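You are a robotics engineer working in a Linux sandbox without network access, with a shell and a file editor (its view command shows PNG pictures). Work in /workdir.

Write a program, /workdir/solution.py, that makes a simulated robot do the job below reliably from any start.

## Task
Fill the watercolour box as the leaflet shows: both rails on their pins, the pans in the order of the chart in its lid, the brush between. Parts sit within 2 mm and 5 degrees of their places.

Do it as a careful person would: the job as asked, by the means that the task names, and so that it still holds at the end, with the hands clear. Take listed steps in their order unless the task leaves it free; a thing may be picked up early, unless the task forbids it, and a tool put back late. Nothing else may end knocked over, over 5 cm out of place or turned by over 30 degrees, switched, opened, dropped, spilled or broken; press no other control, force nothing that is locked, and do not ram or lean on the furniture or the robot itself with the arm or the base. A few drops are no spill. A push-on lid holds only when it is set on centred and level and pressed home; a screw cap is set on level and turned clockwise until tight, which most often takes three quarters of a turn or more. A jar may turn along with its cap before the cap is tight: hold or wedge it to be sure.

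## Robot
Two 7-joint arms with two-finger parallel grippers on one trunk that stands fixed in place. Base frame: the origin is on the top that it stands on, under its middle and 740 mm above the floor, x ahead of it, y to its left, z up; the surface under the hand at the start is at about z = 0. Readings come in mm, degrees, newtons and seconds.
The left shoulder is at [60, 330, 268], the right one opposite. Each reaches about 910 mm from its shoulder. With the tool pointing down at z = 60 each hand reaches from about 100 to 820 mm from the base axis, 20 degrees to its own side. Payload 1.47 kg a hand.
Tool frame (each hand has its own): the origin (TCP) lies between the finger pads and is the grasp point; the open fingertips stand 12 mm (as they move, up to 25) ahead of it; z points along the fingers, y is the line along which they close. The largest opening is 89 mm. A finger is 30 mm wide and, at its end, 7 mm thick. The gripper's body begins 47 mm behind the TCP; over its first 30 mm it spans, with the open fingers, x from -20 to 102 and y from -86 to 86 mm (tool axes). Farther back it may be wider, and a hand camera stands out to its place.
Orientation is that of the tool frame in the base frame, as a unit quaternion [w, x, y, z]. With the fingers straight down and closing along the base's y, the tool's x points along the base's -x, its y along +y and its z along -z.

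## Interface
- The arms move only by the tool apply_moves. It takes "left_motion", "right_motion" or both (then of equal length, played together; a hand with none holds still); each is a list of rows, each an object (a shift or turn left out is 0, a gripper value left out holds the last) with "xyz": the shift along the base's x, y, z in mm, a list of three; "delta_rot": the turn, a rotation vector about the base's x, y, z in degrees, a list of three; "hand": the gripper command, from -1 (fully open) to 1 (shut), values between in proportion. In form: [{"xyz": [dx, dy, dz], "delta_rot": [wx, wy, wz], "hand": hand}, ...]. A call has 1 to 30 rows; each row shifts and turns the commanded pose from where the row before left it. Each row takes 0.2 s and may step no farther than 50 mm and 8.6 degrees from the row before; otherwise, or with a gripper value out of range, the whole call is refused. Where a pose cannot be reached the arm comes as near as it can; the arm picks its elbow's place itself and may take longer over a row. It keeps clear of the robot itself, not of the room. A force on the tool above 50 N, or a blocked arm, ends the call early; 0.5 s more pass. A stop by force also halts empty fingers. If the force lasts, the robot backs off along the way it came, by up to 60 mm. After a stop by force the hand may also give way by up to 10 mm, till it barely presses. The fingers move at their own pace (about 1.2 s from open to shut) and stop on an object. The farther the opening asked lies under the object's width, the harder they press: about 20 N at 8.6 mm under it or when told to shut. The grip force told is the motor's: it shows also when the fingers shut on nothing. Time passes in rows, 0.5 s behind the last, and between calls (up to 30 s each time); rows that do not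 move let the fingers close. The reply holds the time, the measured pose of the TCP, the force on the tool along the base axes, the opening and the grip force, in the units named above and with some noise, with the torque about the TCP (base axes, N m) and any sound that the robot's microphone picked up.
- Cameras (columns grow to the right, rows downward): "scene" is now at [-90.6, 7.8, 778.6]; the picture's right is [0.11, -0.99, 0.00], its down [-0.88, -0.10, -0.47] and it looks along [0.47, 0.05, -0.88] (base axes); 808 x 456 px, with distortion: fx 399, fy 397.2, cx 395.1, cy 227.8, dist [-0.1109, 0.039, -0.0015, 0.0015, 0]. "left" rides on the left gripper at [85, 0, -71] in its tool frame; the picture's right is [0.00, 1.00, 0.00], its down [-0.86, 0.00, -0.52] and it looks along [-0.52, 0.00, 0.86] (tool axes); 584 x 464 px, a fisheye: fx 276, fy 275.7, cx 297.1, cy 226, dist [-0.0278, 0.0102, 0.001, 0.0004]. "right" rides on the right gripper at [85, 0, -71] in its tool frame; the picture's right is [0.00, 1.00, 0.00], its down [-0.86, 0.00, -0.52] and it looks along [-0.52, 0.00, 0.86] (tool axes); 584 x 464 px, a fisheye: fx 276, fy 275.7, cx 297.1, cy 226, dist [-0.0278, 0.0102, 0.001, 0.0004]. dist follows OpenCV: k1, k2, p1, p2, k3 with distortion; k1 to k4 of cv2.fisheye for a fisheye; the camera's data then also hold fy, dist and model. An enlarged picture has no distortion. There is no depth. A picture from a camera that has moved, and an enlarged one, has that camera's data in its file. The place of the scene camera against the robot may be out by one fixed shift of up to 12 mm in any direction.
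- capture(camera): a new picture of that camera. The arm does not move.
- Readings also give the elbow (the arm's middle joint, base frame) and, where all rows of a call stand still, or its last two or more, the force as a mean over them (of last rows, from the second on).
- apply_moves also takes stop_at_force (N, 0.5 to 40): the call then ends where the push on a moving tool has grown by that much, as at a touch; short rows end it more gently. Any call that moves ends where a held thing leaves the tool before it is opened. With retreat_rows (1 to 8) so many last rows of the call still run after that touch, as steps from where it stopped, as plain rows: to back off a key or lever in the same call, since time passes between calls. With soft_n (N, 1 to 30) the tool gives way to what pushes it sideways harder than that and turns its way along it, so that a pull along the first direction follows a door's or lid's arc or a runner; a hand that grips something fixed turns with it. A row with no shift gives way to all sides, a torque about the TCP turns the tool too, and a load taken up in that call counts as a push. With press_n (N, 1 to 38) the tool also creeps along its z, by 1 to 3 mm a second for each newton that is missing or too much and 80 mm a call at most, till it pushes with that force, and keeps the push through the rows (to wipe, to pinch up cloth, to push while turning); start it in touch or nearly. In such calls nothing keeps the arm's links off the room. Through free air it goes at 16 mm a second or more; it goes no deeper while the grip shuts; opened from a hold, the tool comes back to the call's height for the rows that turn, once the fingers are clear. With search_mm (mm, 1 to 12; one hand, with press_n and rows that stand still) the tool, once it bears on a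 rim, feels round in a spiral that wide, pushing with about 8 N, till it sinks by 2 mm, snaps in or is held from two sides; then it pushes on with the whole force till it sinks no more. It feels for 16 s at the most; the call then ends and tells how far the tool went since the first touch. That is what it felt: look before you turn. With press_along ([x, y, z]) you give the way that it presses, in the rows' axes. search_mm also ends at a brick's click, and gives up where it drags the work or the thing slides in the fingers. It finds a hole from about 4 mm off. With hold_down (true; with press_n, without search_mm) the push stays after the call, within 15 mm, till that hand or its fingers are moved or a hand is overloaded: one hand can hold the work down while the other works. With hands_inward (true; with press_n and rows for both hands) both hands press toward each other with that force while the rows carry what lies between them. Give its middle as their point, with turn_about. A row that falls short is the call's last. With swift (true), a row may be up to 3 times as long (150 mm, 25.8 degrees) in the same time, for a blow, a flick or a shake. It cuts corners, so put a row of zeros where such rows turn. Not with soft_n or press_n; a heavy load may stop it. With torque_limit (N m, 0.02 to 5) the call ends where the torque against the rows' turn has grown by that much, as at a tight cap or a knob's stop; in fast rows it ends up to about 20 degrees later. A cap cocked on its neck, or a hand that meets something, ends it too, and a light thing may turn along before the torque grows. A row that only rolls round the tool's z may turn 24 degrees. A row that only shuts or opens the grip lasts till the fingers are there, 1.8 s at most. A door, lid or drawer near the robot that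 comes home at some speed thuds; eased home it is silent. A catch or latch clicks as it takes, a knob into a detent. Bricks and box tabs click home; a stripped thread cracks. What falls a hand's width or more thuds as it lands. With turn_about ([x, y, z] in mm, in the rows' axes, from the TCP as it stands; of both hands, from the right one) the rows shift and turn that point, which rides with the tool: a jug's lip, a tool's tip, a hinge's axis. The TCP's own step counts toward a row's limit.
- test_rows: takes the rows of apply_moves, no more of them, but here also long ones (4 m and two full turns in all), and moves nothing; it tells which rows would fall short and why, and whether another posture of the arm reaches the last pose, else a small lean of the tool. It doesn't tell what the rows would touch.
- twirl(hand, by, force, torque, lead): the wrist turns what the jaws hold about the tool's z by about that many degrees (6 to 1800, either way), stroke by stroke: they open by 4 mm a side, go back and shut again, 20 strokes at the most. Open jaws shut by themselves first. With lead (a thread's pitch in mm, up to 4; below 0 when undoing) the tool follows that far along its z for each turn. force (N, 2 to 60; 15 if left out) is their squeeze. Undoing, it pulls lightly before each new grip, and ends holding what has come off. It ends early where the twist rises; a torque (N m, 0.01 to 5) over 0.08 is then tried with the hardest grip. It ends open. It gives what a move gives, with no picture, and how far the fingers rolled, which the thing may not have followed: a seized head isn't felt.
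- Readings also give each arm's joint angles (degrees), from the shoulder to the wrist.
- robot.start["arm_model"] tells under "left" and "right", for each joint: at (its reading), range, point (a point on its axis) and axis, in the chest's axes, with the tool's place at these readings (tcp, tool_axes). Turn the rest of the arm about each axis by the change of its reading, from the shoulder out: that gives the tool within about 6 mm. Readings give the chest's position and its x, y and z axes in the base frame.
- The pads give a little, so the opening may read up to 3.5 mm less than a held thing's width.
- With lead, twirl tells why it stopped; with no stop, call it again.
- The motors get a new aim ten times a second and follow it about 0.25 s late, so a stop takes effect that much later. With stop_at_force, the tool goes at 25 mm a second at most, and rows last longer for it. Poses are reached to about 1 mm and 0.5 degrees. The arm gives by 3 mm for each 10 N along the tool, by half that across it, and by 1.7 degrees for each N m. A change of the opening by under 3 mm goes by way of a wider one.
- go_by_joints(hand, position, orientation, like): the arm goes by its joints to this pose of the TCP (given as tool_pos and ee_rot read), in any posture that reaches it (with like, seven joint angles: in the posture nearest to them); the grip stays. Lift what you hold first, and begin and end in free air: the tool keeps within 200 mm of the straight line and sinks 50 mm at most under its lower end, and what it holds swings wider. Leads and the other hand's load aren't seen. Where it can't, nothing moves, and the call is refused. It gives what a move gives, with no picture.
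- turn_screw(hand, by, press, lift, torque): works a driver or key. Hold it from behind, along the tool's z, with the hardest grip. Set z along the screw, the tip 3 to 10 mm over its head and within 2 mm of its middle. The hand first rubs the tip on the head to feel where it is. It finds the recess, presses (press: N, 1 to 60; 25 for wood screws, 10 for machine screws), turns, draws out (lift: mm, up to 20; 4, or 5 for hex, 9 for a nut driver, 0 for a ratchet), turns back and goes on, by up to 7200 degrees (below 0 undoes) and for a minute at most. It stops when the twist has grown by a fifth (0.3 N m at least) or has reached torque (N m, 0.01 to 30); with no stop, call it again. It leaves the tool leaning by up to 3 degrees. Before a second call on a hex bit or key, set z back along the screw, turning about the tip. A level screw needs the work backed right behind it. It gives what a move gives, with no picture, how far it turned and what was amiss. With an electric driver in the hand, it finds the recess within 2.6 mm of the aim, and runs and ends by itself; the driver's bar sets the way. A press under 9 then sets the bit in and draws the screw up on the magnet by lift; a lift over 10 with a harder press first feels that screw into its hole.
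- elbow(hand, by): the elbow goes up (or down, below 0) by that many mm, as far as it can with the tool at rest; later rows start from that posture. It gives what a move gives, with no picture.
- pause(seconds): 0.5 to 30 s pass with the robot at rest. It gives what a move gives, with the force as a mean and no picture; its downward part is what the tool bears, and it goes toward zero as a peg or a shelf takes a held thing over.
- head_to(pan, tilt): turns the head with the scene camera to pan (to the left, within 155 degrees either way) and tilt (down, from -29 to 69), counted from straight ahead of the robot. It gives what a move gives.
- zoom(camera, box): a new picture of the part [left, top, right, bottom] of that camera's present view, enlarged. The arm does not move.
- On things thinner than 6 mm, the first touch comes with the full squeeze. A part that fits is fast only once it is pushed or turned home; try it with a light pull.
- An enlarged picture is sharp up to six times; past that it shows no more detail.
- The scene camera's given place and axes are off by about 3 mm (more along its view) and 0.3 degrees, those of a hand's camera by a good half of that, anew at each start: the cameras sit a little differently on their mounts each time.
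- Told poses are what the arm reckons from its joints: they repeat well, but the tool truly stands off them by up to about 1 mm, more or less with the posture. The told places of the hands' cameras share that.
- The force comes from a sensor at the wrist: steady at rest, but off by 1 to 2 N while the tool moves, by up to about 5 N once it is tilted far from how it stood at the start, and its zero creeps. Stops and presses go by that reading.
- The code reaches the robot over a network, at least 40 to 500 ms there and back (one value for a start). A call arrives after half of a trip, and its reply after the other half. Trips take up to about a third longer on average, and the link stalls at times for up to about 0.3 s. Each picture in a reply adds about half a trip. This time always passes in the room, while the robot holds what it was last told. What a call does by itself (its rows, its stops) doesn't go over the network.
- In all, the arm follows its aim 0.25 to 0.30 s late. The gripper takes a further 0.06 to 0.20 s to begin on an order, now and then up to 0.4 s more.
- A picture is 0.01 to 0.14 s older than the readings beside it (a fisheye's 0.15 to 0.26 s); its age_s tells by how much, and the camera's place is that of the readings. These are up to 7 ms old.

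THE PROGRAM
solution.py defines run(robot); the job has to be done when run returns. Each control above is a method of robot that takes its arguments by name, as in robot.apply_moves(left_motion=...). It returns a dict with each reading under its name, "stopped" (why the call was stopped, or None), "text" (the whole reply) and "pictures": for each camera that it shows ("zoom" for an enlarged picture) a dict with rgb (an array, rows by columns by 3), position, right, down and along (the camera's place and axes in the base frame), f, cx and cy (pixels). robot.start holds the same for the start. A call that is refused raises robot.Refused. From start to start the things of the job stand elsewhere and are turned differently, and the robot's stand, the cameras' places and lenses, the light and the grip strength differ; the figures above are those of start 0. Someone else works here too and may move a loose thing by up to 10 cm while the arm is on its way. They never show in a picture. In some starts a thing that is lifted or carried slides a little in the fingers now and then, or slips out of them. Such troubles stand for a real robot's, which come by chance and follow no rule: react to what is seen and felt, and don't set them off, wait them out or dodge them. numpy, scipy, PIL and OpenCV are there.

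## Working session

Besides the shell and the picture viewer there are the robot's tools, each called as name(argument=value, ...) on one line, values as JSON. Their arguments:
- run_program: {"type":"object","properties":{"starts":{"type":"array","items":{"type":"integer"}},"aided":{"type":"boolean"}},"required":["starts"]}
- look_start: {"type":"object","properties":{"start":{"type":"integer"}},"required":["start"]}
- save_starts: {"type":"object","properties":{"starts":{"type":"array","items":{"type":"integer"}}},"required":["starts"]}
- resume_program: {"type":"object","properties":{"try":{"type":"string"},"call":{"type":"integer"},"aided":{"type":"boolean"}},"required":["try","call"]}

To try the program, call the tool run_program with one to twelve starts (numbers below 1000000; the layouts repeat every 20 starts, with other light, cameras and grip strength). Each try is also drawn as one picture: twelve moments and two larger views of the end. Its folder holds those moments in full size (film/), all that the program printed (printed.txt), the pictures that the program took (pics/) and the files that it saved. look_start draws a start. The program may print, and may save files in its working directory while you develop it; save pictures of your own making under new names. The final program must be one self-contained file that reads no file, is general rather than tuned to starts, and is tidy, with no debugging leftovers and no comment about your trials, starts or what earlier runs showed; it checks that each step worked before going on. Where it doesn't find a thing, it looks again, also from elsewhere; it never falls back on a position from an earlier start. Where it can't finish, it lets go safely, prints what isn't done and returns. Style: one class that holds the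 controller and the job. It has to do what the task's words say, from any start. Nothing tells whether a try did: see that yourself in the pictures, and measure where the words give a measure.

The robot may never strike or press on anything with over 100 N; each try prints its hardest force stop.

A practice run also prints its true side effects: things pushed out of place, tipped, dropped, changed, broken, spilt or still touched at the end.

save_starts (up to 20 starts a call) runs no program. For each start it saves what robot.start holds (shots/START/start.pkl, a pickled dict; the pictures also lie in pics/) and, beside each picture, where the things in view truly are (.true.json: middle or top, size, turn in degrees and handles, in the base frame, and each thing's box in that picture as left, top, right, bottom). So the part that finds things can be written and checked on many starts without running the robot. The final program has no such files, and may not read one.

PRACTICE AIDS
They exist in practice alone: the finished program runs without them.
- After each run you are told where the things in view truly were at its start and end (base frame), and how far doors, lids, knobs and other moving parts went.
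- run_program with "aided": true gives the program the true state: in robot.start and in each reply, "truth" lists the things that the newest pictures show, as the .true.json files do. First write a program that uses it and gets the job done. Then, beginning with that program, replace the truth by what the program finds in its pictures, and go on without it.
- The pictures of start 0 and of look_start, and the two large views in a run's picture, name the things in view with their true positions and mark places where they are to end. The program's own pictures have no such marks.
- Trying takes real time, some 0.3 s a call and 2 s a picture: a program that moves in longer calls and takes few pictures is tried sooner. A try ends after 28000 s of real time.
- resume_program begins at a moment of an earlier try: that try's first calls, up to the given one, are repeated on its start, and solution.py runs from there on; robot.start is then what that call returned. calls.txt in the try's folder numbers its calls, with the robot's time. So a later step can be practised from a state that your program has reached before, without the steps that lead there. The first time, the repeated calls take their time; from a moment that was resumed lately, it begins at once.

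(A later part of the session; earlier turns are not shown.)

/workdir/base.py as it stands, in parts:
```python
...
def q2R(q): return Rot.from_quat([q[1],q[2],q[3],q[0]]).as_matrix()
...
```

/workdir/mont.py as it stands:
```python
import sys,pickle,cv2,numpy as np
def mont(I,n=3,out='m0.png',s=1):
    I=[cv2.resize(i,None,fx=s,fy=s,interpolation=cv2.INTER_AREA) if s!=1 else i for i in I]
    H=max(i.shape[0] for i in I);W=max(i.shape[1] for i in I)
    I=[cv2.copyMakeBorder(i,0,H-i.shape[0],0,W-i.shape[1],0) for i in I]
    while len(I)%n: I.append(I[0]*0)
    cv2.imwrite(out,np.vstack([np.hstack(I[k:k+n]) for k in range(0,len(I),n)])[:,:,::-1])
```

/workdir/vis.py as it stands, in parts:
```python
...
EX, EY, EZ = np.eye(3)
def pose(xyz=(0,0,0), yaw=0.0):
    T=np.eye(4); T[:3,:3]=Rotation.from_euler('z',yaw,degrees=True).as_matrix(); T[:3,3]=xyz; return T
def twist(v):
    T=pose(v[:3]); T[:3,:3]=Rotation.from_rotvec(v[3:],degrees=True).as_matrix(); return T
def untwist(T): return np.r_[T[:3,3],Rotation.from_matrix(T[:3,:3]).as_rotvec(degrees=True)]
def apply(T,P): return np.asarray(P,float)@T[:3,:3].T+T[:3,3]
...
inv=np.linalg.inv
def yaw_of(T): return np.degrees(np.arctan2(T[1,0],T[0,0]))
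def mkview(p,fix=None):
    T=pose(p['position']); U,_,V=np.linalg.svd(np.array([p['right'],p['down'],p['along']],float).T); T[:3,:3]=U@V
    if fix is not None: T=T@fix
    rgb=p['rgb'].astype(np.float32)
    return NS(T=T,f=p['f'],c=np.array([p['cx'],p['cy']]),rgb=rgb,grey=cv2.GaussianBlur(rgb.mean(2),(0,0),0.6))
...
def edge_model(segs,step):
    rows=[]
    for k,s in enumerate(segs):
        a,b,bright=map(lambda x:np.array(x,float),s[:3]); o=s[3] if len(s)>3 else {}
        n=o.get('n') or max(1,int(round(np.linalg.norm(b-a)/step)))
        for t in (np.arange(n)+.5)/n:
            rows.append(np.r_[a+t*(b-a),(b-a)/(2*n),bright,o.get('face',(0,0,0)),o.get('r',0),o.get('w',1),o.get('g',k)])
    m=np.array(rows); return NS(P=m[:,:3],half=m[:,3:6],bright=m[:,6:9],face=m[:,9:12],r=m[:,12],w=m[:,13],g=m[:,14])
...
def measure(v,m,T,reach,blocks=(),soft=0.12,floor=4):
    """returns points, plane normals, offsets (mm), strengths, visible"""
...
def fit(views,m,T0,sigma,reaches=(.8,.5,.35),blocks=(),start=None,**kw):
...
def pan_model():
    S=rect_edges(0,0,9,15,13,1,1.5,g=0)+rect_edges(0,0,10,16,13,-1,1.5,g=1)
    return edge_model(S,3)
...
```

View /workdir/m0.png

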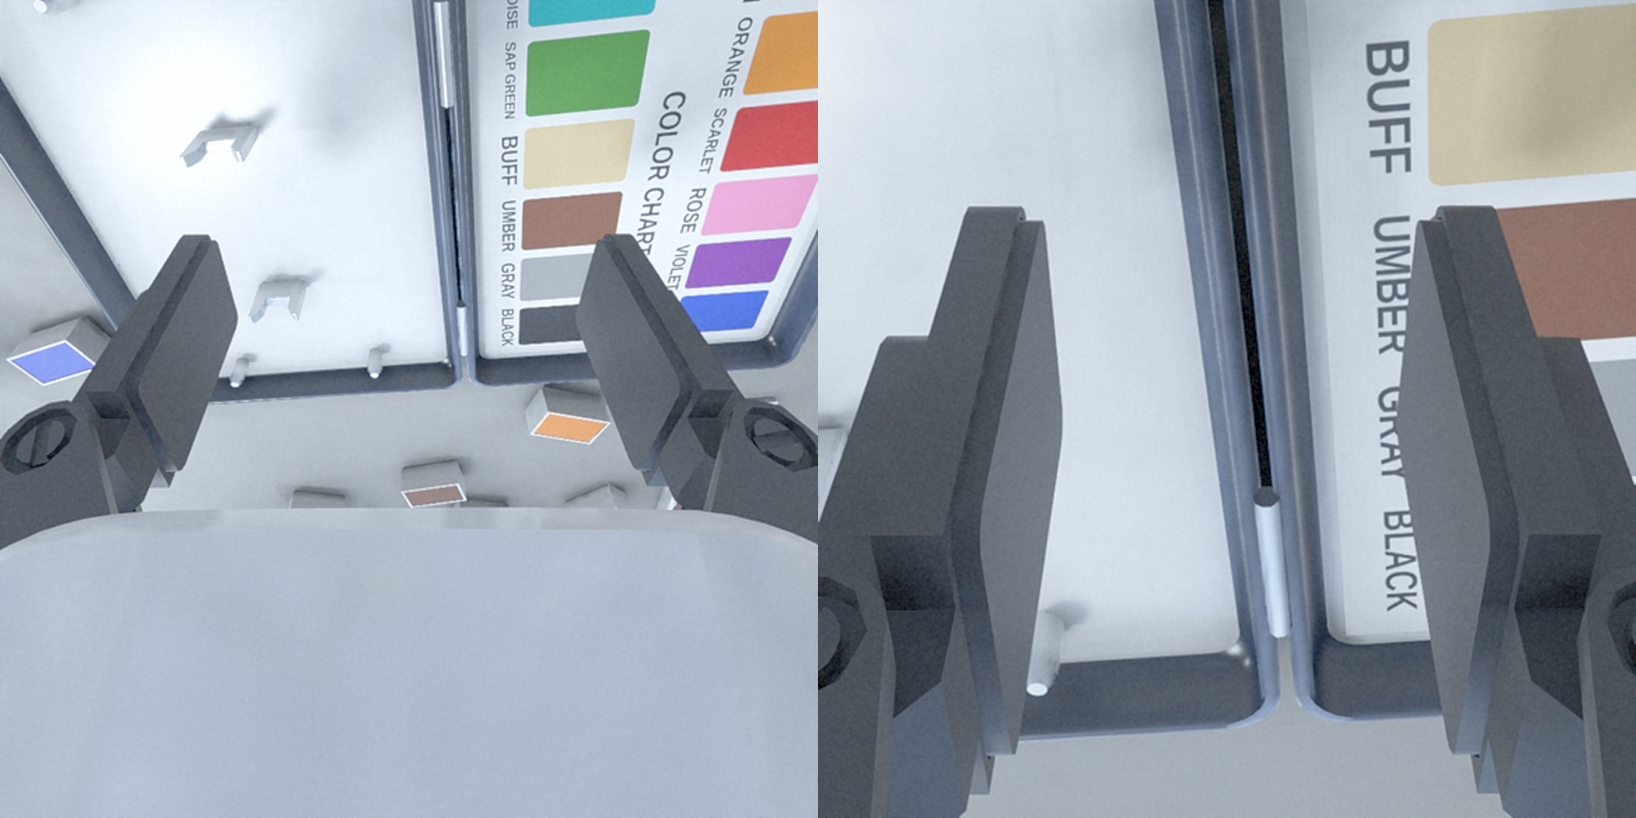

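```bash
cd /workdir; cat > cal4.py <<'E'
from vis import *
from mont import *
from base import q2R
np.set_printoptions(precision=2,suppress=True,linewidth=150)
L=pickle.load(open('runs/007_start0/log.pkl','rb'))
def tool(l):
    T=pose(l['tcp']); T[:3,:3]=q2R(l['q']); return T
for i in (1,3,5,6): print(untwist(inv(tool(L[i]))@mkview(L[i]).T))
l=L[3]; v=mkview(l); v.T=inv(tool(l))@v.T; v.T[:3,3]+=[1.0,0,0.8]
def hit(u,w,ax,val):
    d=v.T[:3,:3]@np.r_[(np.array([u-818,w])/1.4-v.c)/v.f,1]; e=v.T[:3,3]; return e+d*(val-e[ax])/d[ax]
h=35.9/2
print('pad L',[hit(u,w,1,-h) for u,w in((1043,222),(1053,320),(1062,410),(1061,440),(1016,752),(980,560),(1030,225))])
print('pad R',[hit(u,w,1,h) for u,w in((1418,222),(1408,320),(1395,440),(1453,752),(1490,560))])
print('plate L',[hit(u,w,1,-h-7) for u,w in((968,207),(930,335),(886,337))],[hit(u,w,1,-h-2) for u,w in((1020,207),(950,540))])
print('plate L x15',[hit(u,w,0,15) for u,w in((968,207),(930,335),(1020,207),(950,540))])
print('bracket',[hit(u,w,0,8.5) for u,w in((886,337),(820,520))])
mont([L[0]['rgb'],L[8]['rgb'],L[9]['rgb']])
E
python3 cal4.py
```

```text
[ 84.34   0.09 -70.55 -24.47 -24.32  87.54]
[ 84.58   0.49 -71.01 -24.39 -24.38  87.58]
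[ 84.56   0.43 -70.83 -24.31 -24.36  87.58]
[ 85.49  -0.44 -70.74 -24.46 -24.44  87.51]
pad L [array([  9.17, -17.95,  29.5 ]), array([ -4.55, -17.95,  29.88]), array([-18.53, -17.95,  30.15]), array([-20.84, -17.95,  27.74]), array([-21.5 , -17.95,  -8.17]), array([  7.01, -17.95,  -9.84]), array([ 14.11, -17.95,  22.59])]
pad R [array([19.84, 17.95, 15.57]), array([ 8.46, 17.95, 15.43]), array([-7.67, 17.95, 15.61]), array([ -4.45,  17.95, -18.05]), array([ 18.65,  17.95, -18.79])]
plate L [array([ 12.63, -24.95,  27.44]), array([ 12.58, -24.95,   8.94]), array([ 22.02, -24.95,  -1.52])] [array([ 11.85, -19.95,  28.49]), array([  9.4 , -19.95,  -9.91])]
plate L x15 [array([ 15.  , -24.13,  24.27]), array([ 15.  , -24.11,   6.31]), array([ 15.  , -19.08,  24.27]), array([ 15.  , -18.45, -14.35])]
bracket [array([  8.5 , -30.36,  13.1 ]), array([  8.5 , -30.62,  -7.35])]
```

View /workdir/m0.png

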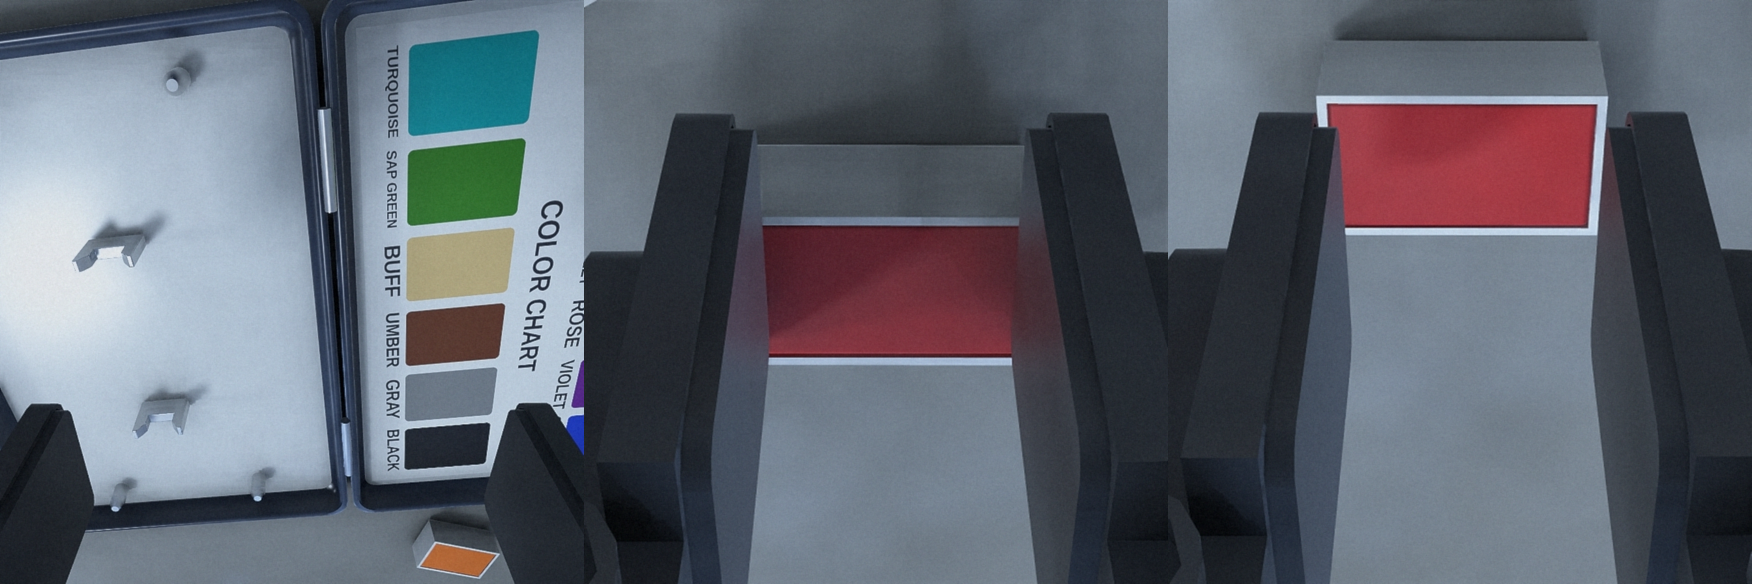

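```bash
cd /workdir; cat > cal5.py <<'E'
from vis import *
from mont import *
from base import q2R
np.set_printoptions(precision=2,suppress=True,linewidth=150)
def tool(p,q):
    T=pose(p); T[:3,:3]=q2R(q); return T
for s in range(0,20,3):
    st=pickle.load(open(f'shots/{s}/start.pkl','rb'))
    print(s,*[untwist(inv(tool(st[h+'_tool_pos'],st[h+'_ee_rot']))@mkview(st['pictures'][h]).T) for h in('left','right')],st['pictures']['left']['f'],st['pictures']['left']['rgb'].shape,st['pictures']['left']['cx'],st['pictures']['left']['cy'],st['pictures']['left']['model'])
for r in ('004','007'):
    L=pickle.load(open(f'runs/{r}_start0/log.pkl','rb'))
    X=np.array([untwist(inv(tool(l['tcp'],l['q']))@mkview(l).T) for l in L if l['hand']=='right']); print(X.mean(0),X.std(0)); print(X[:18,:3].T)
E
python3 cal5.py
```

```text
0 [ 85.14   0.23 -70.53 -24.48 -24.39  87.57] [ 85.1   -0.6  -70.9  -24.48 -24.37  87.56] 276.0 (464, 584, 3) 297.1 226.0 fisheye
3 [ 85.26   0.44 -70.47 -24.41 -24.35  87.52] [ 85.4   -0.6  -71.   -24.45 -24.38  87.6 ] 276.0 (464, 584, 3) 297.1 226.0 fisheye
6 [ 84.8   -0.1  -70.4  -24.43 -24.34  87.58] [ 85.8    0.23 -70.9  -24.37 -24.32  87.52] 276.0 (464, 584, 3) 297.1 226.0 fisheye
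9 [ 85.     0.43 -70.3  -24.48 -24.35  87.49] [ 84.4   -0.33 -70.6  -24.43 -24.44  87.56] 276.0 (464, 584, 3) 297.1 226.0 fisheye
12 [ 84.94   0.5  -70.13 -24.43 -24.51  87.63] [ 85.7   -0.67 -70.8  -24.42 -24.49  87.51] 276.0 (464, 584, 3) 297.1 226.0 fisheye
15 [ 84.7   -0.67 -70.3  -24.37 -24.35  87.62] [ 84.9    0.63 -70.9  -24.37 -24.4   87.58] 276.0 (464, 584, 3) 297.1 226.0 fisheye
18 [ 85.3   -0.1  -70.3  -24.36 -24.45  87.64] [ 84.5    0.7  -70.9  -24.33 -24.42  87.68] 276.0 (464, 584, 3) 297.1 226.0 fisheye
[ 84.69  -0.06 -70.92 -24.43 -24.35  87.54] [0.45 0.45 0.17 0.06 0.06 0.06]
[[ 84.76  84.65  84.2   84.62  84.61  84.68  84.01  84.9   85.54  85.94  84.43  84.73  84.13  84.55  84.64  84.83  84.37  84.79]
 [ -0.68  -0.76  -0.51  -0.31   0.37   0.74   0.46   0.31   0.37  -0.54   0.18   0.06   0.19  -0.3   -0.48  -0.52  -0.16   0.45]
 [-70.9  -70.8  -71.22 -70.78 -71.19 -71.13 -71.12 -70.79 -70.87 -70.64 -70.93 -70.83 -70.83 -70.77 -70.87 -70.87 -71.2  -70.89]]
[ 84.68   0.5  -70.93 -24.39 -24.34  87.56] [0.23 0.26 0.16 0.05 0.04 0.04]
[[ 84.49  84.34  84.49  84.58  84.79  84.56  85.49  84.74  84.62  84.69  84.7   84.44  84.75  84.7   84.93  84.79  84.97  84.49]
 [  0.35   0.09   0.35   0.49   0.43   0.43  -0.44   0.92   0.55   0.76   0.83   0.73   0.7    0.83   0.61   0.79   0.57   0.47]
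 [-70.99 -70.55 -70.89 -71.01 -70.97 -70.83 -70.74 -70.87 -71.17 -71.03 -71.07 -71.07 -70.97 -70.97 -70.87 -71.17 -70.85 -70.95]]
```

```bash
cd /workdir; cat > ctl.py <<'E'
import pickle
DOWN=np.diag([-1.,1,-1,1])
_c,_s=np.cos(np.radians(31)),np.sin(np.radians(31))
MOUNT=np.array([[0,-_c,-_s,85],[1,0,0,0],[0,-_s,_c,-71],[0,0,0,1.]])
def tip(w): return 25.45-58+np.sqrt(58**2-(w/2-8)**2)
def at(xyz,yaw): return pose(xyz,yaw)@DOWN
class Ctl:
    def __init__(s,robot):
        s.robot=robot; s.now={}; s.cmd={}; s.log=[]; s.read={}
        s.take(robot.start); s.cmd={h:T.copy() for h,T in s.now.items()}
        s.mount={h:MOUNT.copy() for h in s.now}; s.lens={h:robot.start['pictures'][h] for h in s.now}
        s.yaw={h:0. for h in s.now}
    def take(s,o):
        s.read=o
        for h in('left','right'):
            T=pose(o[h+'_tool_pos']); q=o[h+'_ee_rot']; T[:3,:3]=Rotation.from_quat(np.r_[q[1:],q[0]]).as_matrix(); s.now[h]=T
        return o
    def go(s,h,xyz,yaw=None,step=35,still=0,hand=None,**kw):
        for k in range(4):
            y0=s.yaw[h]; y1=y0 if yaw is None else yaw; a=s.cmd[h]; b=at(xyz,y1)
            n=int(max(1,np.ceil(np.linalg.norm(b[:3,3]-a[:3,3])/step),np.ceil(abs(y1-y0)/16)))
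            rows=[]; prev=a
            for t in np.arange(1,n+1)/n:
                T=at(a[:3,3]+t*(b[:3,3]-a[:3,3]),y0+t*(y1-y0))
                w=Rotation.from_matrix(T[:3,:3]@prev[:3,:3].T).as_rotvec(degrees=True)
                m=int(np.ceil(max(1e-6,np.linalg.norm(w))/8.4))
                rows+=[dict(xyz=list((T[:3,3]-prev[:3,3])/m),delta_rot=list(w/m)) for _ in range(m)]; prev=T
            rows+=[dict(xyz=[0,0,0]) for _ in range(still)]
            if hand is not None: rows[0]['hand']=hand
            while rows:
                o=s.take(s.robot.apply_moves(**{h+'_motion':rows[:30]},**kw)); rows=rows[30:]
                if o['stopped']: break
            s.cmd[h]=b; s.yaw[h]=y1
            if not o['stopped']: return o
            print('STOP',o['stopped']); s.cmd[h]=s.now[h].copy(); s.yaw[h]=y1+(yaw_of(s.now[h]@DOWN)-y1+180)%360-180
            if 'left the tool' not in o['stopped']: return o
    def exact(s,h,xyz,tol=.3):
        xyz=np.array(xyz,float); aim=xyz.copy()
        for k in range(6):
            s.go(h,aim,still=1); e=s.now[h][:3,3]-xyz
            if np.abs(e).max()<=tol: break
            aim=aim-.7*e; s.go(h,aim+[0,0,2])
        return k,e
    def grip(s,h,w):
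        s.take(s.robot.apply_moves(**{h+'_motion':[dict(hand=float(np.clip(1-w/44.5,-1,1)))]})); return s.read[h+'_opening']
    def zoom(s,h,P,tag=''):
        L=s.lens[h]; q=apply(inv(s.now[h]@s.mount[h]),P); x=q[:,:2]/q[:,2:]
        mid=(x.min(0)+x.max(0))/2; half=(x.max(0)-x.min(0)).max()/2
        def fish(x):
            r=np.linalg.norm(x,axis=-1,keepdims=True)+1e-9; t=np.arctan(r); k=L['dist']
            return x/r*t*(1+k[0]*t**2+k[1]*t**4)*L['f']+[L['cx'],L['cy']]
        u=fish(np.array([x.min(0),x.max(0),[x.min(0)[0],x.max(0)[1]],[x.max(0)[0],x.min(0)[1]]]))
        box=[max(u[0,0],u[2,0]),max(u[0,1],u[3,1]),min(u[1,0],u[3,0]),min(u[1,1],u[2,1])]
        box=np.clip(np.round(box),0,[584,464,584,464]).astype(int).tolist()
        p=s.robot.zoom(camera=h,box=box)['pictures']['zoom']
        v=mkview(p); T=s.now[h].copy(); T[:3,:3]=v.T[:3,:3]@MOUNT[:3,:3].T; v.tool=T; v.T=T@s.mount[h]
        s.log.append(dict(p,tag=tag,hand=h,tool=T,op=s.read[h+'_opening'])); return v
    def save(s): pickle.dump(s.log,open('log.pkl','wb'))
def cube(T,a,b,z0,z1): return apply(T,[(x,y,z) for x in(-a,a) for y in(-b,b) for z in(z0,z1)])
E
cat vis.py ctl.py > solution.py; cat >> solution.py <<'E'
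def run(robot):
    np.set_printoptions(precision=2,suppress=True,linewidth=150)
    c=Ctl(robot); m=pan_model()
    def truth(n): 
        t=[t for t in robot.capture(camera='scene')['truth'] if t['name'].startswith(n)][0]; return pose(t['centre'][:2]+[0],t['yaw'])
    for h,name in(('right','orange'),('left','green')):
        P=truth(name); y0=(yaw_of(P)+(0 if h=='right' else -50)+30)%180-210+(0 if h=='right' else 50)+(0)
        y0=(yaw_of(P)%180)-180
        if h=='left': y0=-110
        else: y0=-90
        c.go(h,[*c.now[h][:2,3],250],y0/2); c.go(h,[*P[:2,3],150],y0)
        c.go(h,[*P[:2,3],90],still=1)
        P=truth(name)
        for w in (89,60,40):
            c.grip(h,w); c.go(h,c.cmd[h][:3,3],still=1)
            c.zoom(h,cube(c.now[h],16,w/2+10,tip(w)-25,tip(w)+3),'fing')
        R=[]
        for yaw in (y0,y0-170,y0):
            c.go(h,[*P[:2,3],60],yaw,still=1)
            v=c.zoom(h,cube(P,15,21,0,13),'pan'); f=fit([v],m,P,(3,3,2,.3,.3,3),(3,2,.8,.5,.3)); print(h,yaw,untwist(f.T),f.share); P=f.T; R.append(f.T)
        d=np.array([np.cos(np.radians(y0)),np.sin(np.radians(y0)),0])
        # touch the pan's top with shut fingers
        op=c.grip(h,9); c.go(h,[*P[:2,3],13+25.5+1.8]); rec=[]
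        for k in range(8):
            o=c.go(h,c.cmd[h][:3,3]-[0,0,.7],still=2); rec.append((o[h+'_tool_pos'][2],o[h+'_mean force'][2]))
            if rec[-1][1]>4: break
        print('touch',op,rec)
        c.go(h,[*P[:2,3],100]); c.go(h,[*P[:2,3],200],-40 if h=='left' else -60)
        c.go(h,[400,450 if h=='left' else -330,280],-30)
    c.save()
E
```

```text
(no output)
```

run_program(starts=[0,1,5,7,12], aided=true)

```text
start 0: the program ran to its end; ended at 86 s after 62 calls; force stops 0; side effects: none; picture: runs/008_start0/film.png
truly, at the start (base frame, mm): watercolour box middle [308.0, 77.0, 10.0], turned -101.0 degrees; pan rail middle [435.0, 263.0, 4.0], turned -90.0 degrees; pan rail middle [437.0, -171.0, 4.0], turned -93.0 degrees; yellow paint pan middle [333.0, 311.0, 7.0], turned -85.0 degrees; orange paint pan middle [358.0, -72.0, 7.0], turned -117.0 degrees; red paint pan middle [306.0, -177.0, 7.0], turned -115.0 degrees; pink paint pan middle [167.0, 141.0, 7.0], turned -117.0 degrees; purple paint pan middle [374.0, 262.0, 7.0], turned -176.0 degrees; blue paint pan middle [147.0, 19.0, 7.0], turned -78.0 degrees; teal paint pan middle [210.0, -150.0, 7.0], turned -114.0 degrees; green paint pan middle [305.0, 253.0, 7.0], turned -62.0 degrees; beige paint pan middle [224.0, 227.0, 7.0], turned -97.0 degrees; brown paint pan middle [285.0, -128.0, 7.0], turned -84.0 degrees; grey paint pan middle [280.0, 304.0, 7.0], turned -64.0 degrees; black paint pan middle [377.0, -179.0, 7.0], turned -53.0 degrees; travel brush middle [497.0, 236.0, 17.0], turned -101.0 degrees
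truly, at the end (base frame, mm): watercolour box middle [308.0, 77.0, 10.0], turned -101.0 degrees; pan rail middle [435.0, 263.0, 4.0], turned -90.0 degrees; pan rail middle [437.0, -171.0, 4.0], turned -93.0 degrees; yellow paint pan middle [333.0, 311.0, 7.0], turned -85.0 degrees; orange paint pan middle [358.0, -72.0, 7.0], turned -117.0 degrees; red paint pan middle [306.0, -177.0, 7.0], turned -115.0 degrees; pink paint pan middle [167.0, 141.0, 7.0], turned -117.0 degrees; purple paint pan middle [374.0, 262.0, 7.0], turned -176.0 degrees; blue paint pan middle [147.0, 19.0, 7.0], turned -78.0 degrees; teal paint pan middle [210.0, -150.0, 7.0], turned -114.0 degrees; green paint pan middle [305.0, 253.0, 7.0], turned -62.0 degrees; beige paint pan middle [224.0, 227.0, 7.0], turned -97.0 degrees; brown paint pan middle [285.0, -128.0, 7.0], turned -84.0 degrees; grey paint pan middle [280.0, 304.0, 7.0], turned -64.0 degrees; black paint pan middle [377.0, -179.0, 7.0], turned -53.0 degrees; travel brush middle [497.0, 236.0, 17.0], turned -101.0 degrees
right -90 [ 359.45  -70.89    0.91    0.02    0.06 -116.66] 1.0
right -260 [ 357.84  -72.24    0.89    0.16    0.02 -116.67] 1.0
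right -90 [ 359.38  -70.95    0.61    0.03    0.08 -116.72] 1.0
touch 10.0 [(39.5, -0.2), (39.5, -0.22), (38.4, -0.11), (38.2, 1.4), (38.2, 2.15), (38.2, 5.42)]
left -110 [304.46 253.52  -1.15   0.03  -0.01 -62.6 ] 1.0
left -280 [303.86 252.21  -1.     0.03   0.07 -62.73] 1.0
left -110 [304.38 253.5   -1.5    0.05   0.04 -62.64] 1.0
touch 10.0 [(40.3, 0.16), (39.1, 0.26), (38.2, 0.04), (38.2, 0.17), (37.9, 2.62), (37.7, 5.61)]

start 1: the program ran to its end; ended at 79 s after 62 calls; force stops 0; side effects: none; picture: runs/008_start1/film.png
truly, at the start (base frame, mm): watercolour box middle [274.0, 62.0, 10.0], turned -89.0 degrees; pan rail middle [432.0, 276.0, 4.0], turned -91.0 degrees; pan rail middle [438.0, -147.0, 4.0], turned -80.0 degrees; yellow paint pan middle [309.0, 276.0, 7.0], turned -82.0 degrees; orange paint pan middle [368.0, -96.0, 7.0], turned -95.0 degrees; red paint pan middle [298.0, -182.0, 7.0], turned -76.0 degrees; pink paint pan middle [142.0, 122.0, 7.0], turned -152.0 degrees; purple paint pan middle [370.0, 268.0, 7.0], turned -99.0 degrees; blue paint pan middle [152.0, -11.0, 7.0], turned -57.0 degrees; teal paint pan middle [142.0, -71.0, 7.0], turned -127.0 degrees; green paint pan middle [361.0, 217.0, 7.0], turned -84.0 degrees; beige paint pan middle [184.0, 225.0, 7.0], turned -82.0 degrees; brown paint pan middle [294.0, -110.0, 7.0], turned -90.0 degrees; grey paint pan middle [120.0, 216.0, 7.0], turned -121.0 degrees; black paint pan middle [236.0, -211.0, 7.0], turned -28.0 degrees; travel brush middle [499.0, 229.0, 17.0], turned -81.0 degrees
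truly, at the end (base frame, mm): watercolour box middle [274.0, 62.0, 10.0], turned -89.0 degrees; pan rail middle [432.0, 276.0, 4.0], turned -91.0 degrees; pan rail middle [438.0, -147.0, 4.0], turned -80.0 degrees; yellow paint pan middle [309.0, 276.0, 7.0], turned -82.0 degrees; orange paint pan middle [368.0, -96.0, 7.0], turned -95.0 degrees; red paint pan middle [298.0, -182.0, 7.0], turned -76.0 degrees; pink paint pan middle [142.0, 122.0, 7.0], turned -152.0 degrees; purple paint pan middle [370.0, 268.0, 7.0], turned -99.0 degrees; blue paint pan middle [152.0, -11.0, 7.0], turned -57.0 degrees; teal paint pan middle [142.0, -71.0, 7.0], turned -127.0 degrees; green paint pan middle [360.0, 217.0, 7.0], turned -84.0 degrees; beige paint pan middle [184.0, 225.0, 7.0], turned -82.0 degrees; brown paint pan middle [294.0, -110.0, 7.0], turned -90.0 degrees; grey paint pan middle [120.0, 216.0, 7.0], turned -121.0 degrees; black paint pan middle [236.0, -211.0, 7.0], turned -28.0 degrees; travel brush middle [499.0, 229.0, 17.0], turned -81.0 degrees
right -90 [367.45 -94.44  -2.7    0.02   0.03 -94.81] 1.0
right -260 [368.46 -95.84  -2.71   0.03   0.01 -94.67] 0.85
right -90 [367.41 -94.61  -2.51  -0.01  -0.01 -94.72] 1.0
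touch 9.9 [(39.8, -0.27), (39.0, -0.27), (38.1, 0.2), (38.1, 2.05), (38.1, 2.47), (38.2, 4.38)]
left -110 [359.06 217.29   1.11   0.01   0.06 -83.86] 1.0
left -280 [363.08 217.28   0.8    0.03   0.03 -83.71] 0.9
left -110 [358.77 217.25   0.96   0.03   0.09 -83.9 ] 1.0
touch 9.9 [(40.3, 0.14), (39.1, 0.12), (38.1, 0.39), (38.1, 0.46), (38.1, 3.76), (38.1, 6.6)]

start 5: the program ran to its end; ended at 89 s after 65 calls; force stops 0; side effects: none; picture: runs/008_start5/film.png
truly, at the start (base frame, mm): watercolour box middle [247.0, 24.0, 10.0], turned -88.0 degrees; pan rail middle [439.0, 259.0, 4.0], turned -87.0 degrees; pan rail middle [444.0, -174.0, 4.0], turned -88.0 degrees; yellow paint pan middle [281.0, 317.0, 7.0], turned -86.0 degrees; orange paint pan middle [371.0, -98.0, 7.0], turned -93.0 degrees; red paint pan middle [280.0, -139.0, 7.0], turned -92.0 degrees; pink paint pan middle [160.0, 177.0, 7.0], turned -125.0 degrees; purple paint pan middle [326.0, 262.0, 7.0], turned -61.0 degrees; blue paint pan middle [142.0, 15.0, 7.0], turned -86.0 degrees; teal paint pan middle [191.0, -112.0, 7.0], turned -78.0 degrees; green paint pan middle [360.0, 196.0, 7.0], turned -137.0 degrees; beige paint pan middle [254.0, 220.0, 7.0], turned -118.0 degrees; brown paint pan middle [296.0, -100.0, 7.0], turned -93.0 degrees; grey paint pan middle [99.0, 218.0, 7.0], turned -124.0 degrees; black paint pan middle [378.0, -139.0, 7.0], turned -79.0 degrees; travel brush middle [497.0, 244.0, 17.0], turned -83.0 degrees
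truly, at the end (base frame, mm): watercolour box middle [247.0, 24.0, 10.0], turned -88.0 degrees; pan rail middle [439.0, 259.0, 4.0], turned -87.0 degrees; pan rail middle [444.0, -174.0, 4.0], turned -88.0 degrees; yellow paint pan middle [281.0, 317.0, 7.0], turned -86.0 degrees; orange paint pan middle [371.0, -98.0, 7.0], turned -93.0 degrees; red paint pan middle [280.0, -139.0, 7.0], turned -92.0 degrees; pink paint pan middle [160.0, 177.0, 7.0], turned -125.0 degrees; purple paint pan middle [326.0, 262.0, 7.0], turned -61.0 degrees; blue paint pan middle [142.0, 15.0, 7.0], turned -86.0 degrees; teal paint pan middle [191.0, -112.0, 7.0], turned -78.0 degrees; green paint pan middle [360.0, 196.0, 7.0], turned -137.0 degrees; beige paint pan middle [254.0, 220.0, 7.0], turned -118.0 degrees; brown paint pan middle [296.0, -100.0, 7.0], turned -93.0 degrees; grey paint pan middle [99.0, 218.0, 7.0], turned -124.0 degrees; black paint pan middle [378.0, -139.0, 7.0], turned -79.0 degrees; travel brush middle [497.0, 244.0, 17.0], turned -83.0 degrees
right -90 [ 371.65 -100.93   -1.15   -0.12   -0.05  -93.3 ] 1.0
right -260 [369.5  -98.37  -1.47  -0.14  -0.05 -93.41] 0.55
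right -90 [ 371.79 -100.98   -1.3    -0.24   -0.07  -93.32] 1.0
touch 8.0 [(39.3, 0.04), (39.3, 0.06), (38.1, 0.04), (37.3, 0.46), (37.3, 0.54), (37.3, 2.71), (37.3, 5.05)]
left -110 [ 358.76  197.08   -0.43    0.     -0.   -137.04] 1.0
left -280 [ 358.34  197.19   -0.59   -0.11    0.08 -136.8 ] 0.85
left -110 [ 358.57  193.73    9.52    0.04    0.14 -137.02] 0.5666666666666667
touch 9.9 [(172.9, -0.11), (172.9, -0.03), (171.9, 0.31), (170.7, 0.29), (170.7, 0.23), (169.8, -0.04), (168.7, 0.06), (168.7, 0.08)]

start 7: the program ran to its end; ended at 89 s after 61 calls; force stops 0; side effects: none; picture: runs/008_start7/film.png
truly, at the start (base frame, mm): watercolour box middle [275.0, 69.0, 10.0], turned -96.0 degrees; pan rail middle [435.0, 263.0, 4.0], turned -90.0 degrees; pan rail middle [473.0, -165.0, 4.0], turned -100.0 degrees; yellow paint pan middle [276.0, 278.0, 7.0], turned -77.0 degrees; orange paint pan middle [388.0, -135.0, 7.0], turned -100.0 degrees; red paint pan middle [286.0, -208.0, 7.0], turned -85.0 degrees; pink paint pan middle [202.0, 234.0, 7.0], turned 87.0 degrees; purple paint pan middle [339.0, 321.0, 7.0], turned -105.0 degrees; blue paint pan middle [146.0, 9.0, 7.0], turned -69.0 degrees; teal paint pan middle [269.0, -142.0, 7.0], turned -94.0 degrees; green paint pan middle [365.0, 240.0, 7.0], turned -97.0 degrees; beige paint pan middle [285.0, 230.0, 7.0], turned -128.0 degrees; brown paint pan middle [271.0, -77.0, 7.0], turned -97.0 degrees; grey paint pan middle [126.0, 268.0, 7.0], turned -55.0 degrees; black paint pan middle [397.0, -196.0, 7.0], turned 124.0 degrees; travel brush middle [490.0, 288.0, 17.0], turned -89.0 degrees
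truly, at the end (base frame, mm): watercolour box middle [275.0, 69.0, 10.0], turned -96.0 degrees; pan rail middle [435.0, 263.0, 4.0], turned -90.0 degrees; pan rail middle [473.0, -165.0, 4.0], turned -100.0 degrees; yellow paint pan middle [276.0, 278.0, 7.0], turned -77.0 degrees; orange paint pan middle [389.0, -135.0, 7.0], turned -100.0 degrees; red paint pan middle [286.0, -208.0, 7.0], turned -85.0 degrees; pink paint pan middle [202.0, 234.0, 7.0], turned 87.0 degrees; purple paint pan middle [339.0, 321.0, 7.0], turned -105.0 degrees; blue paint pan middle [146.0, 9.0, 7.0], turned -69.0 degrees; teal paint pan middle [269.0, -142.0, 7.0], turned -94.0 degrees; green paint pan middle [365.0, 240.0, 7.0], turned -97.0 degrees; beige paint pan middle [285.0, 230.0, 7.0], turned -128.0 degrees; brown paint pan middle [271.0, -77.0, 7.0], turned -97.0 degrees; grey paint pan middle [126.0, 268.0, 7.0], turned -55.0 degrees; black paint pan middle [397.0, -196.0, 7.0], turned 124.0 degrees; travel brush middle [490.0, 288.0, 17.0], turned -89.0 degrees
right -90 [ 388.68 -136.15   -2.76    0.06    0.07 -100.22] 1.0
right -260 [ 387.98 -134.39   -2.89   -0.05    0.01 -100.24] 0.8333333333333334
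right -90 [ 388.69 -136.09   -2.61    0.09    0.09 -100.27] 1.0
touch 9.9 [(39.3, 0.35), (39.3, 0.31), (38.2, 0.08), (38.0, 2.54), (38.0, 3.26), (38.1, 4.86)]
left -110 [364.93 241.46   1.48  -0.09  -0.11 -96.62] 0.9166666666666666
left -280 [366.4  239.01   1.42  -0.03  -0.05 -96.67] 0.9
left -110 [364.84 241.71   1.8   -0.02   0.01 -96.7 ] 1.0
touch 9.9 [(39.2, 0.19), (39.3, 0.3), (38.5, -0.02), (38.2, 1.87), (38.2, 4.06)]

start 12: the program ran to its end; ended at 90 s after 64 calls; force stops 0; side effects: none; picture: runs/008_start12/film.png
truly, at the start (base frame, mm): watercolour box middle [290.0, 64.0, 10.0], turned -86.0 degrees; pan rail middle [435.0, 263.0, 4.0], turned -90.0 degrees; pan rail middle [430.0, -153.0, 4.0], turned -95.0 degrees; yellow paint pan middle [230.0, 321.0, 7.0], turned 31.0 degrees; orange paint pan middle [347.0, -91.0, 7.0], turned -78.0 degrees; red paint pan middle [181.0, -117.0, 7.0], turned -62.0 degrees; pink paint pan middle [129.0, 191.0, 7.0], turned -101.0 degrees; purple paint pan middle [368.0, 277.0, 7.0], turned -61.0 degrees; blue paint pan middle [177.0, 19.0, 7.0], turned -28.0 degrees; teal paint pan middle [172.0, -41.0, 7.0], turned -49.0 degrees; green paint pan middle [367.0, 218.0, 7.0], turned 90.0 degrees; beige paint pan middle [282.0, 244.0, 7.0], turned -127.0 degrees; brown paint pan middle [258.0, -102.0, 7.0], turned -69.0 degrees; grey paint pan middle [192.0, 208.0, 7.0], turned -126.0 degrees; black paint pan middle [343.0, -182.0, 7.0], turned -89.0 degrees; travel brush middle [488.0, 265.0, 17.0], turned -94.0 degrees
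truly, at the end (base frame, mm): watercolour box middle [290.0, 64.0, 10.0], turned -86.0 degrees; pan rail middle [435.0, 263.0, 4.0], turned -90.0 degrees; pan rail middle [430.0, -153.0, 4.0], turned -95.0 degrees; yellow paint pan middle [230.0, 321.0, 7.0], turned 31.0 degrees; orange paint pan middle [348.0, -91.0, 7.0], turned -78.0 degrees; red paint pan middle [181.0, -117.0, 7.0], turned -62.0 degrees; pink paint pan middle [129.0, 191.0, 7.0], turned -101.0 degrees; purple paint pan middle [368.0, 277.0, 7.0], turned -61.0 degrees; blue paint pan middle [177.0, 19.0, 7.0], turned -28.0 degrees; teal paint pan middle [172.0, -41.0, 7.0], turned -49.0 degrees; green paint pan middle [367.0, 218.0, 7.0], turned 90.0 degrees; beige paint pan middle [282.0, 244.0, 7.0], turned -127.0 degrees; brown paint pan middle [258.0, -102.0, 7.0], turned -69.0 degrees; grey paint pan middle [192.0, 208.0, 7.0], turned -126.0 degrees; black paint pan middle [343.0, -182.0, 7.0], turned -89.0 degrees; travel brush middle [488.0, 265.0, 17.0], turned -94.0 degrees
right -90 [349.03 -87.89   4.03  -0.07  -0.05 -77.98] 1.0
right -260 [345.23 -90.23   4.12  -0.08  -0.03 -77.95] 0.3898305084745763
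right -90 [349.06 -88.37   4.04  -0.08  -0.03 -78.03] 1.0
touch 9.9 [(39.2, -0.08), (39.2, -0.01), (38.5, 0.33), (38.5, 2.7), (38.5, 2.72), (38.4, 5.12)]
left -110 [365.55 217.27  -1.55  -0.03   0.11  89.71] 0.9
left -280 [365.85 217.2   -1.65  -0.07   0.2   89.71] 0.9
left -110 [367.24 219.08  -1.77  -0.08   0.21  89.66] 0.8333333333333334
touch 9.9 [(180.0, 0.16), (180.1, 0.13), (179.1, -0.13), (178.2, -0.06), (178.2, -0.09), (176.8, -0.02), (175.9, 0.09), (175.9, 0.06)]
```

```bash
cd /workdir; cat > cal6.py <<'E'
from vis import *
from mont import *
exec(open('ctl.py').read())
from scipy.optimize import least_squares
np.set_printoptions(precision=2,suppress=True,linewidth=170)
touch={(0,'right'):38.25,(0,'left'):38.05,(1,'right'):38.1,(1,'left'):38.1,(5,'right'):37.3,(7,'right'):38.05,(7,'left'):38.25,(12,'right'):38.5}
m=pan_model(); D={}
import re
for (s,h),zt in touch.items():
    L=[l for l in pickle.load(open(f'runs/008_start{s}/log.pkl','rb')) if l['hand']==h]
    rows=[re.findall(r'[-\d.]+',x.split('[')[1].split(']')[0]) for x in open(f'runs/008_start{s}/printed.txt') if x.startswith(h)]
    X=[]
    for l,r in zip(L[3:],rows):
        v=mkview(l); v.T=l['tool']@MOUNT; T0=twist(np.array(r,float))
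        f=fit([v],m,T0,(3,3,3,.3,.3,3),(1.5,.8,.5,.3)); X.append((f.T[:3,3]+[0,0,13],l['tool'][:3,:3],f.share))
    ztop=zt-25.3
    A=[];b=[]
    for p,R,sh in X:
        if sh>.7: A.append(np.c_[R,-np.eye(3)[:,:2]]); b.append(-p+[0,0,ztop])
    x=np.linalg.lstsq(np.vstack(A),np.concatenate(b),rcond=None)[0]; print(s,h,x[:3],[round(k[2],2) for k in X],len(A))
    if X[1][2]>.7: D[s,h]=(x[:3],L[:3])
def finger_model(w,xo=15,yo=6.2,zp=2.7,xf=-13,zt=.6,yp=0,yf=0):
    t=tip(w); h=w/2; S=[]
    for s in(-1,1):
        S.append(((xo,s*(h+7),t-18),(xo,s*(h+7),t-6),s*EY,dict(g=0,n=6)))
        S.append(((15,s*(h+2.5),t-zt),(15,s*(h+5.5),t-zt),EZ,dict(g=1,n=3)))
        S.append(((9,s*h,t-zp),(-9,s*h,t-zp),EZ,dict(g=2,n=6)))
        S.append(((xf,s*h,t-8),(xf,s*h,t-24),-EX,dict(g=3,n=6)))
    return edge_model(S,3)
I=[]
for k in range(3):
    print('opening',k)
    for key,(d,L) in D.items():
        l=L[k]; v=mkview(l); v.T=pose(d)@MOUNT; fm=finger_model(l['op'])
        e=measure(v,fm,np.eye(4),1.2); G=[]
        for g in range(4):
            for sd in(-1,1):
                sel=(fm.g==g)&(np.sign(fm.P[:,1])==sd)&e.ok&(e.strength>0); G.append(np.median(e.off[sel]) if sel.any() else np.nan)
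        G=np.array(G).reshape(4,2); print(key,l['op'],round(l['f']),G.mean(1),(G[:,1]-G[:,0])/2)
    I.append(l['rgb'])
pickle.dump(D,open('fing.pkl','wb'))
E
python3 cal6.py
```

```text
0 right [-0.61 -0.84  0.88] [np.float64(1.0), np.float64(1.0), np.float64(1.0)] 3
0 left [-0.71 -0.11 -0.96] [np.float64(1.0), np.float64(1.0), np.float64(1.0)] 3
1 right [-0.71  0.46 -2.44] [np.float64(1.0), np.float64(0.85), np.float64(1.0)] 3
1 left [0.56 2.02 1.15] [np.float64(1.0), np.float64(0.9), np.float64(1.0)] 3
5 right [ 2.27 -0.86 -0.33] [np.float64(1.0), np.float64(1.0), np.float64(1.0)] 3
7 right [ 0.87 -0.27 -2.49] [np.float64(1.0), np.float64(0.83), np.float64(1.0)] 3
7 left [-1.04  1.07  1.62] [np.float64(0.92), np.float64(0.9), np.float64(1.0)] 3
12 right [ -36.05 -193.12    3.9 ] [np.float64(1.0), np.float64(0.39), np.float64(1.0)] 2
opening 0
(0, 'right') 88.8 460 [ 0.56 -0.61  0.58  0.64] [ 0.01  0.08  0.04 -0.02]
(0, 'left') 88.8 460 [ 0.51 -0.7   0.52  0.63] [-0.08 -0.2   0.03  0.18]
(1, 'right') 88.7 460 [ 0.72 -0.53  0.44  0.51] [ 0.13  0.12 -0.06 -0.2 ]
(1, 'left') 88.7 460 [ 0.67 -0.46  0.59  0.53] [ 0.06  0.08  0.01 -0.07]
(5, 'right') 88.8 460 [ 0.62 -0.28  0.74  0.54] [ 0.1   0.11 -0.05 -0.12]
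(7, 'right') 89.0 460 [ 0.44 -0.41  0.81  0.72] [-0.05 -0.04  0.01  0.07]
(7, 'left') 89.0 460 [ 0.52 -0.46  0.74  0.66] [ 0.01 -0.08 -0.02  0.04]
opening 1
(0, 'right') 59.9 676 [ 0.42 -0.36  0.49  0.46] [-0.01  0.06  0.06  0.01]
(0, 'left') 59.9 676 [ 0.37 -0.46  0.45  0.48] [-0.04 -0.12  0.03  0.15]
(1, 'right') 59.8 676 [ 0.55 -0.29  0.39  0.36] [ 0.1   0.09 -0.06 -0.16]
(1, 'left') 59.8 676 [ 0.52 -0.31  0.49  0.39] [ 0.04 -0.07 -0.01 -0.06]
(5, 'right') 60.0 676 [ 0.42 -0.02  0.61  0.44] [ 0.08  0.06 -0.07 -0.1 ]
(7, 'right') 60.2 676 [ 0.26 -0.17  0.71  0.61] [-0.04 -0.01  0.03  0.06]
(7, 'left') 60.2 676 [ 0.32 -0.23  0.67  0.58] [ 0.05 -0.06 -0.02  0.01]
opening 2
(0, 'right') 40.0 927 [ 0.29 -0.33  0.36  0.35] [-0.01  0.04  0.06  0.02]
(0, 'left') 40.0 927 [ 0.26 -0.4   0.33  0.35] [-0.02 -0.1   0.04  0.13]
(1, 'right') 40.1 927 [ 0.31 -0.23  0.38  0.37] [ 0.08  0.07 -0.07 -0.15]
(1, 'left') 40.1 927 [ 0.29 -0.18  0.45  0.38] [ 0.03  0.02 -0.02 -0.06]
(5, 'right') 40.0 927 [0.33 0.   0.42 0.3 ] [ 0.08  0.04 -0.04 -0.09]
(7, 'right') 40.0 927 [ 0.28 -0.18  0.39  0.34] [-0.03 -0.01  0.04  0.06]
(7, 'left') 40.0 927 [ 0.32 -0.23  0.37  0.33] [ 0.06 -0.05 -0.02 -0.  ]
```

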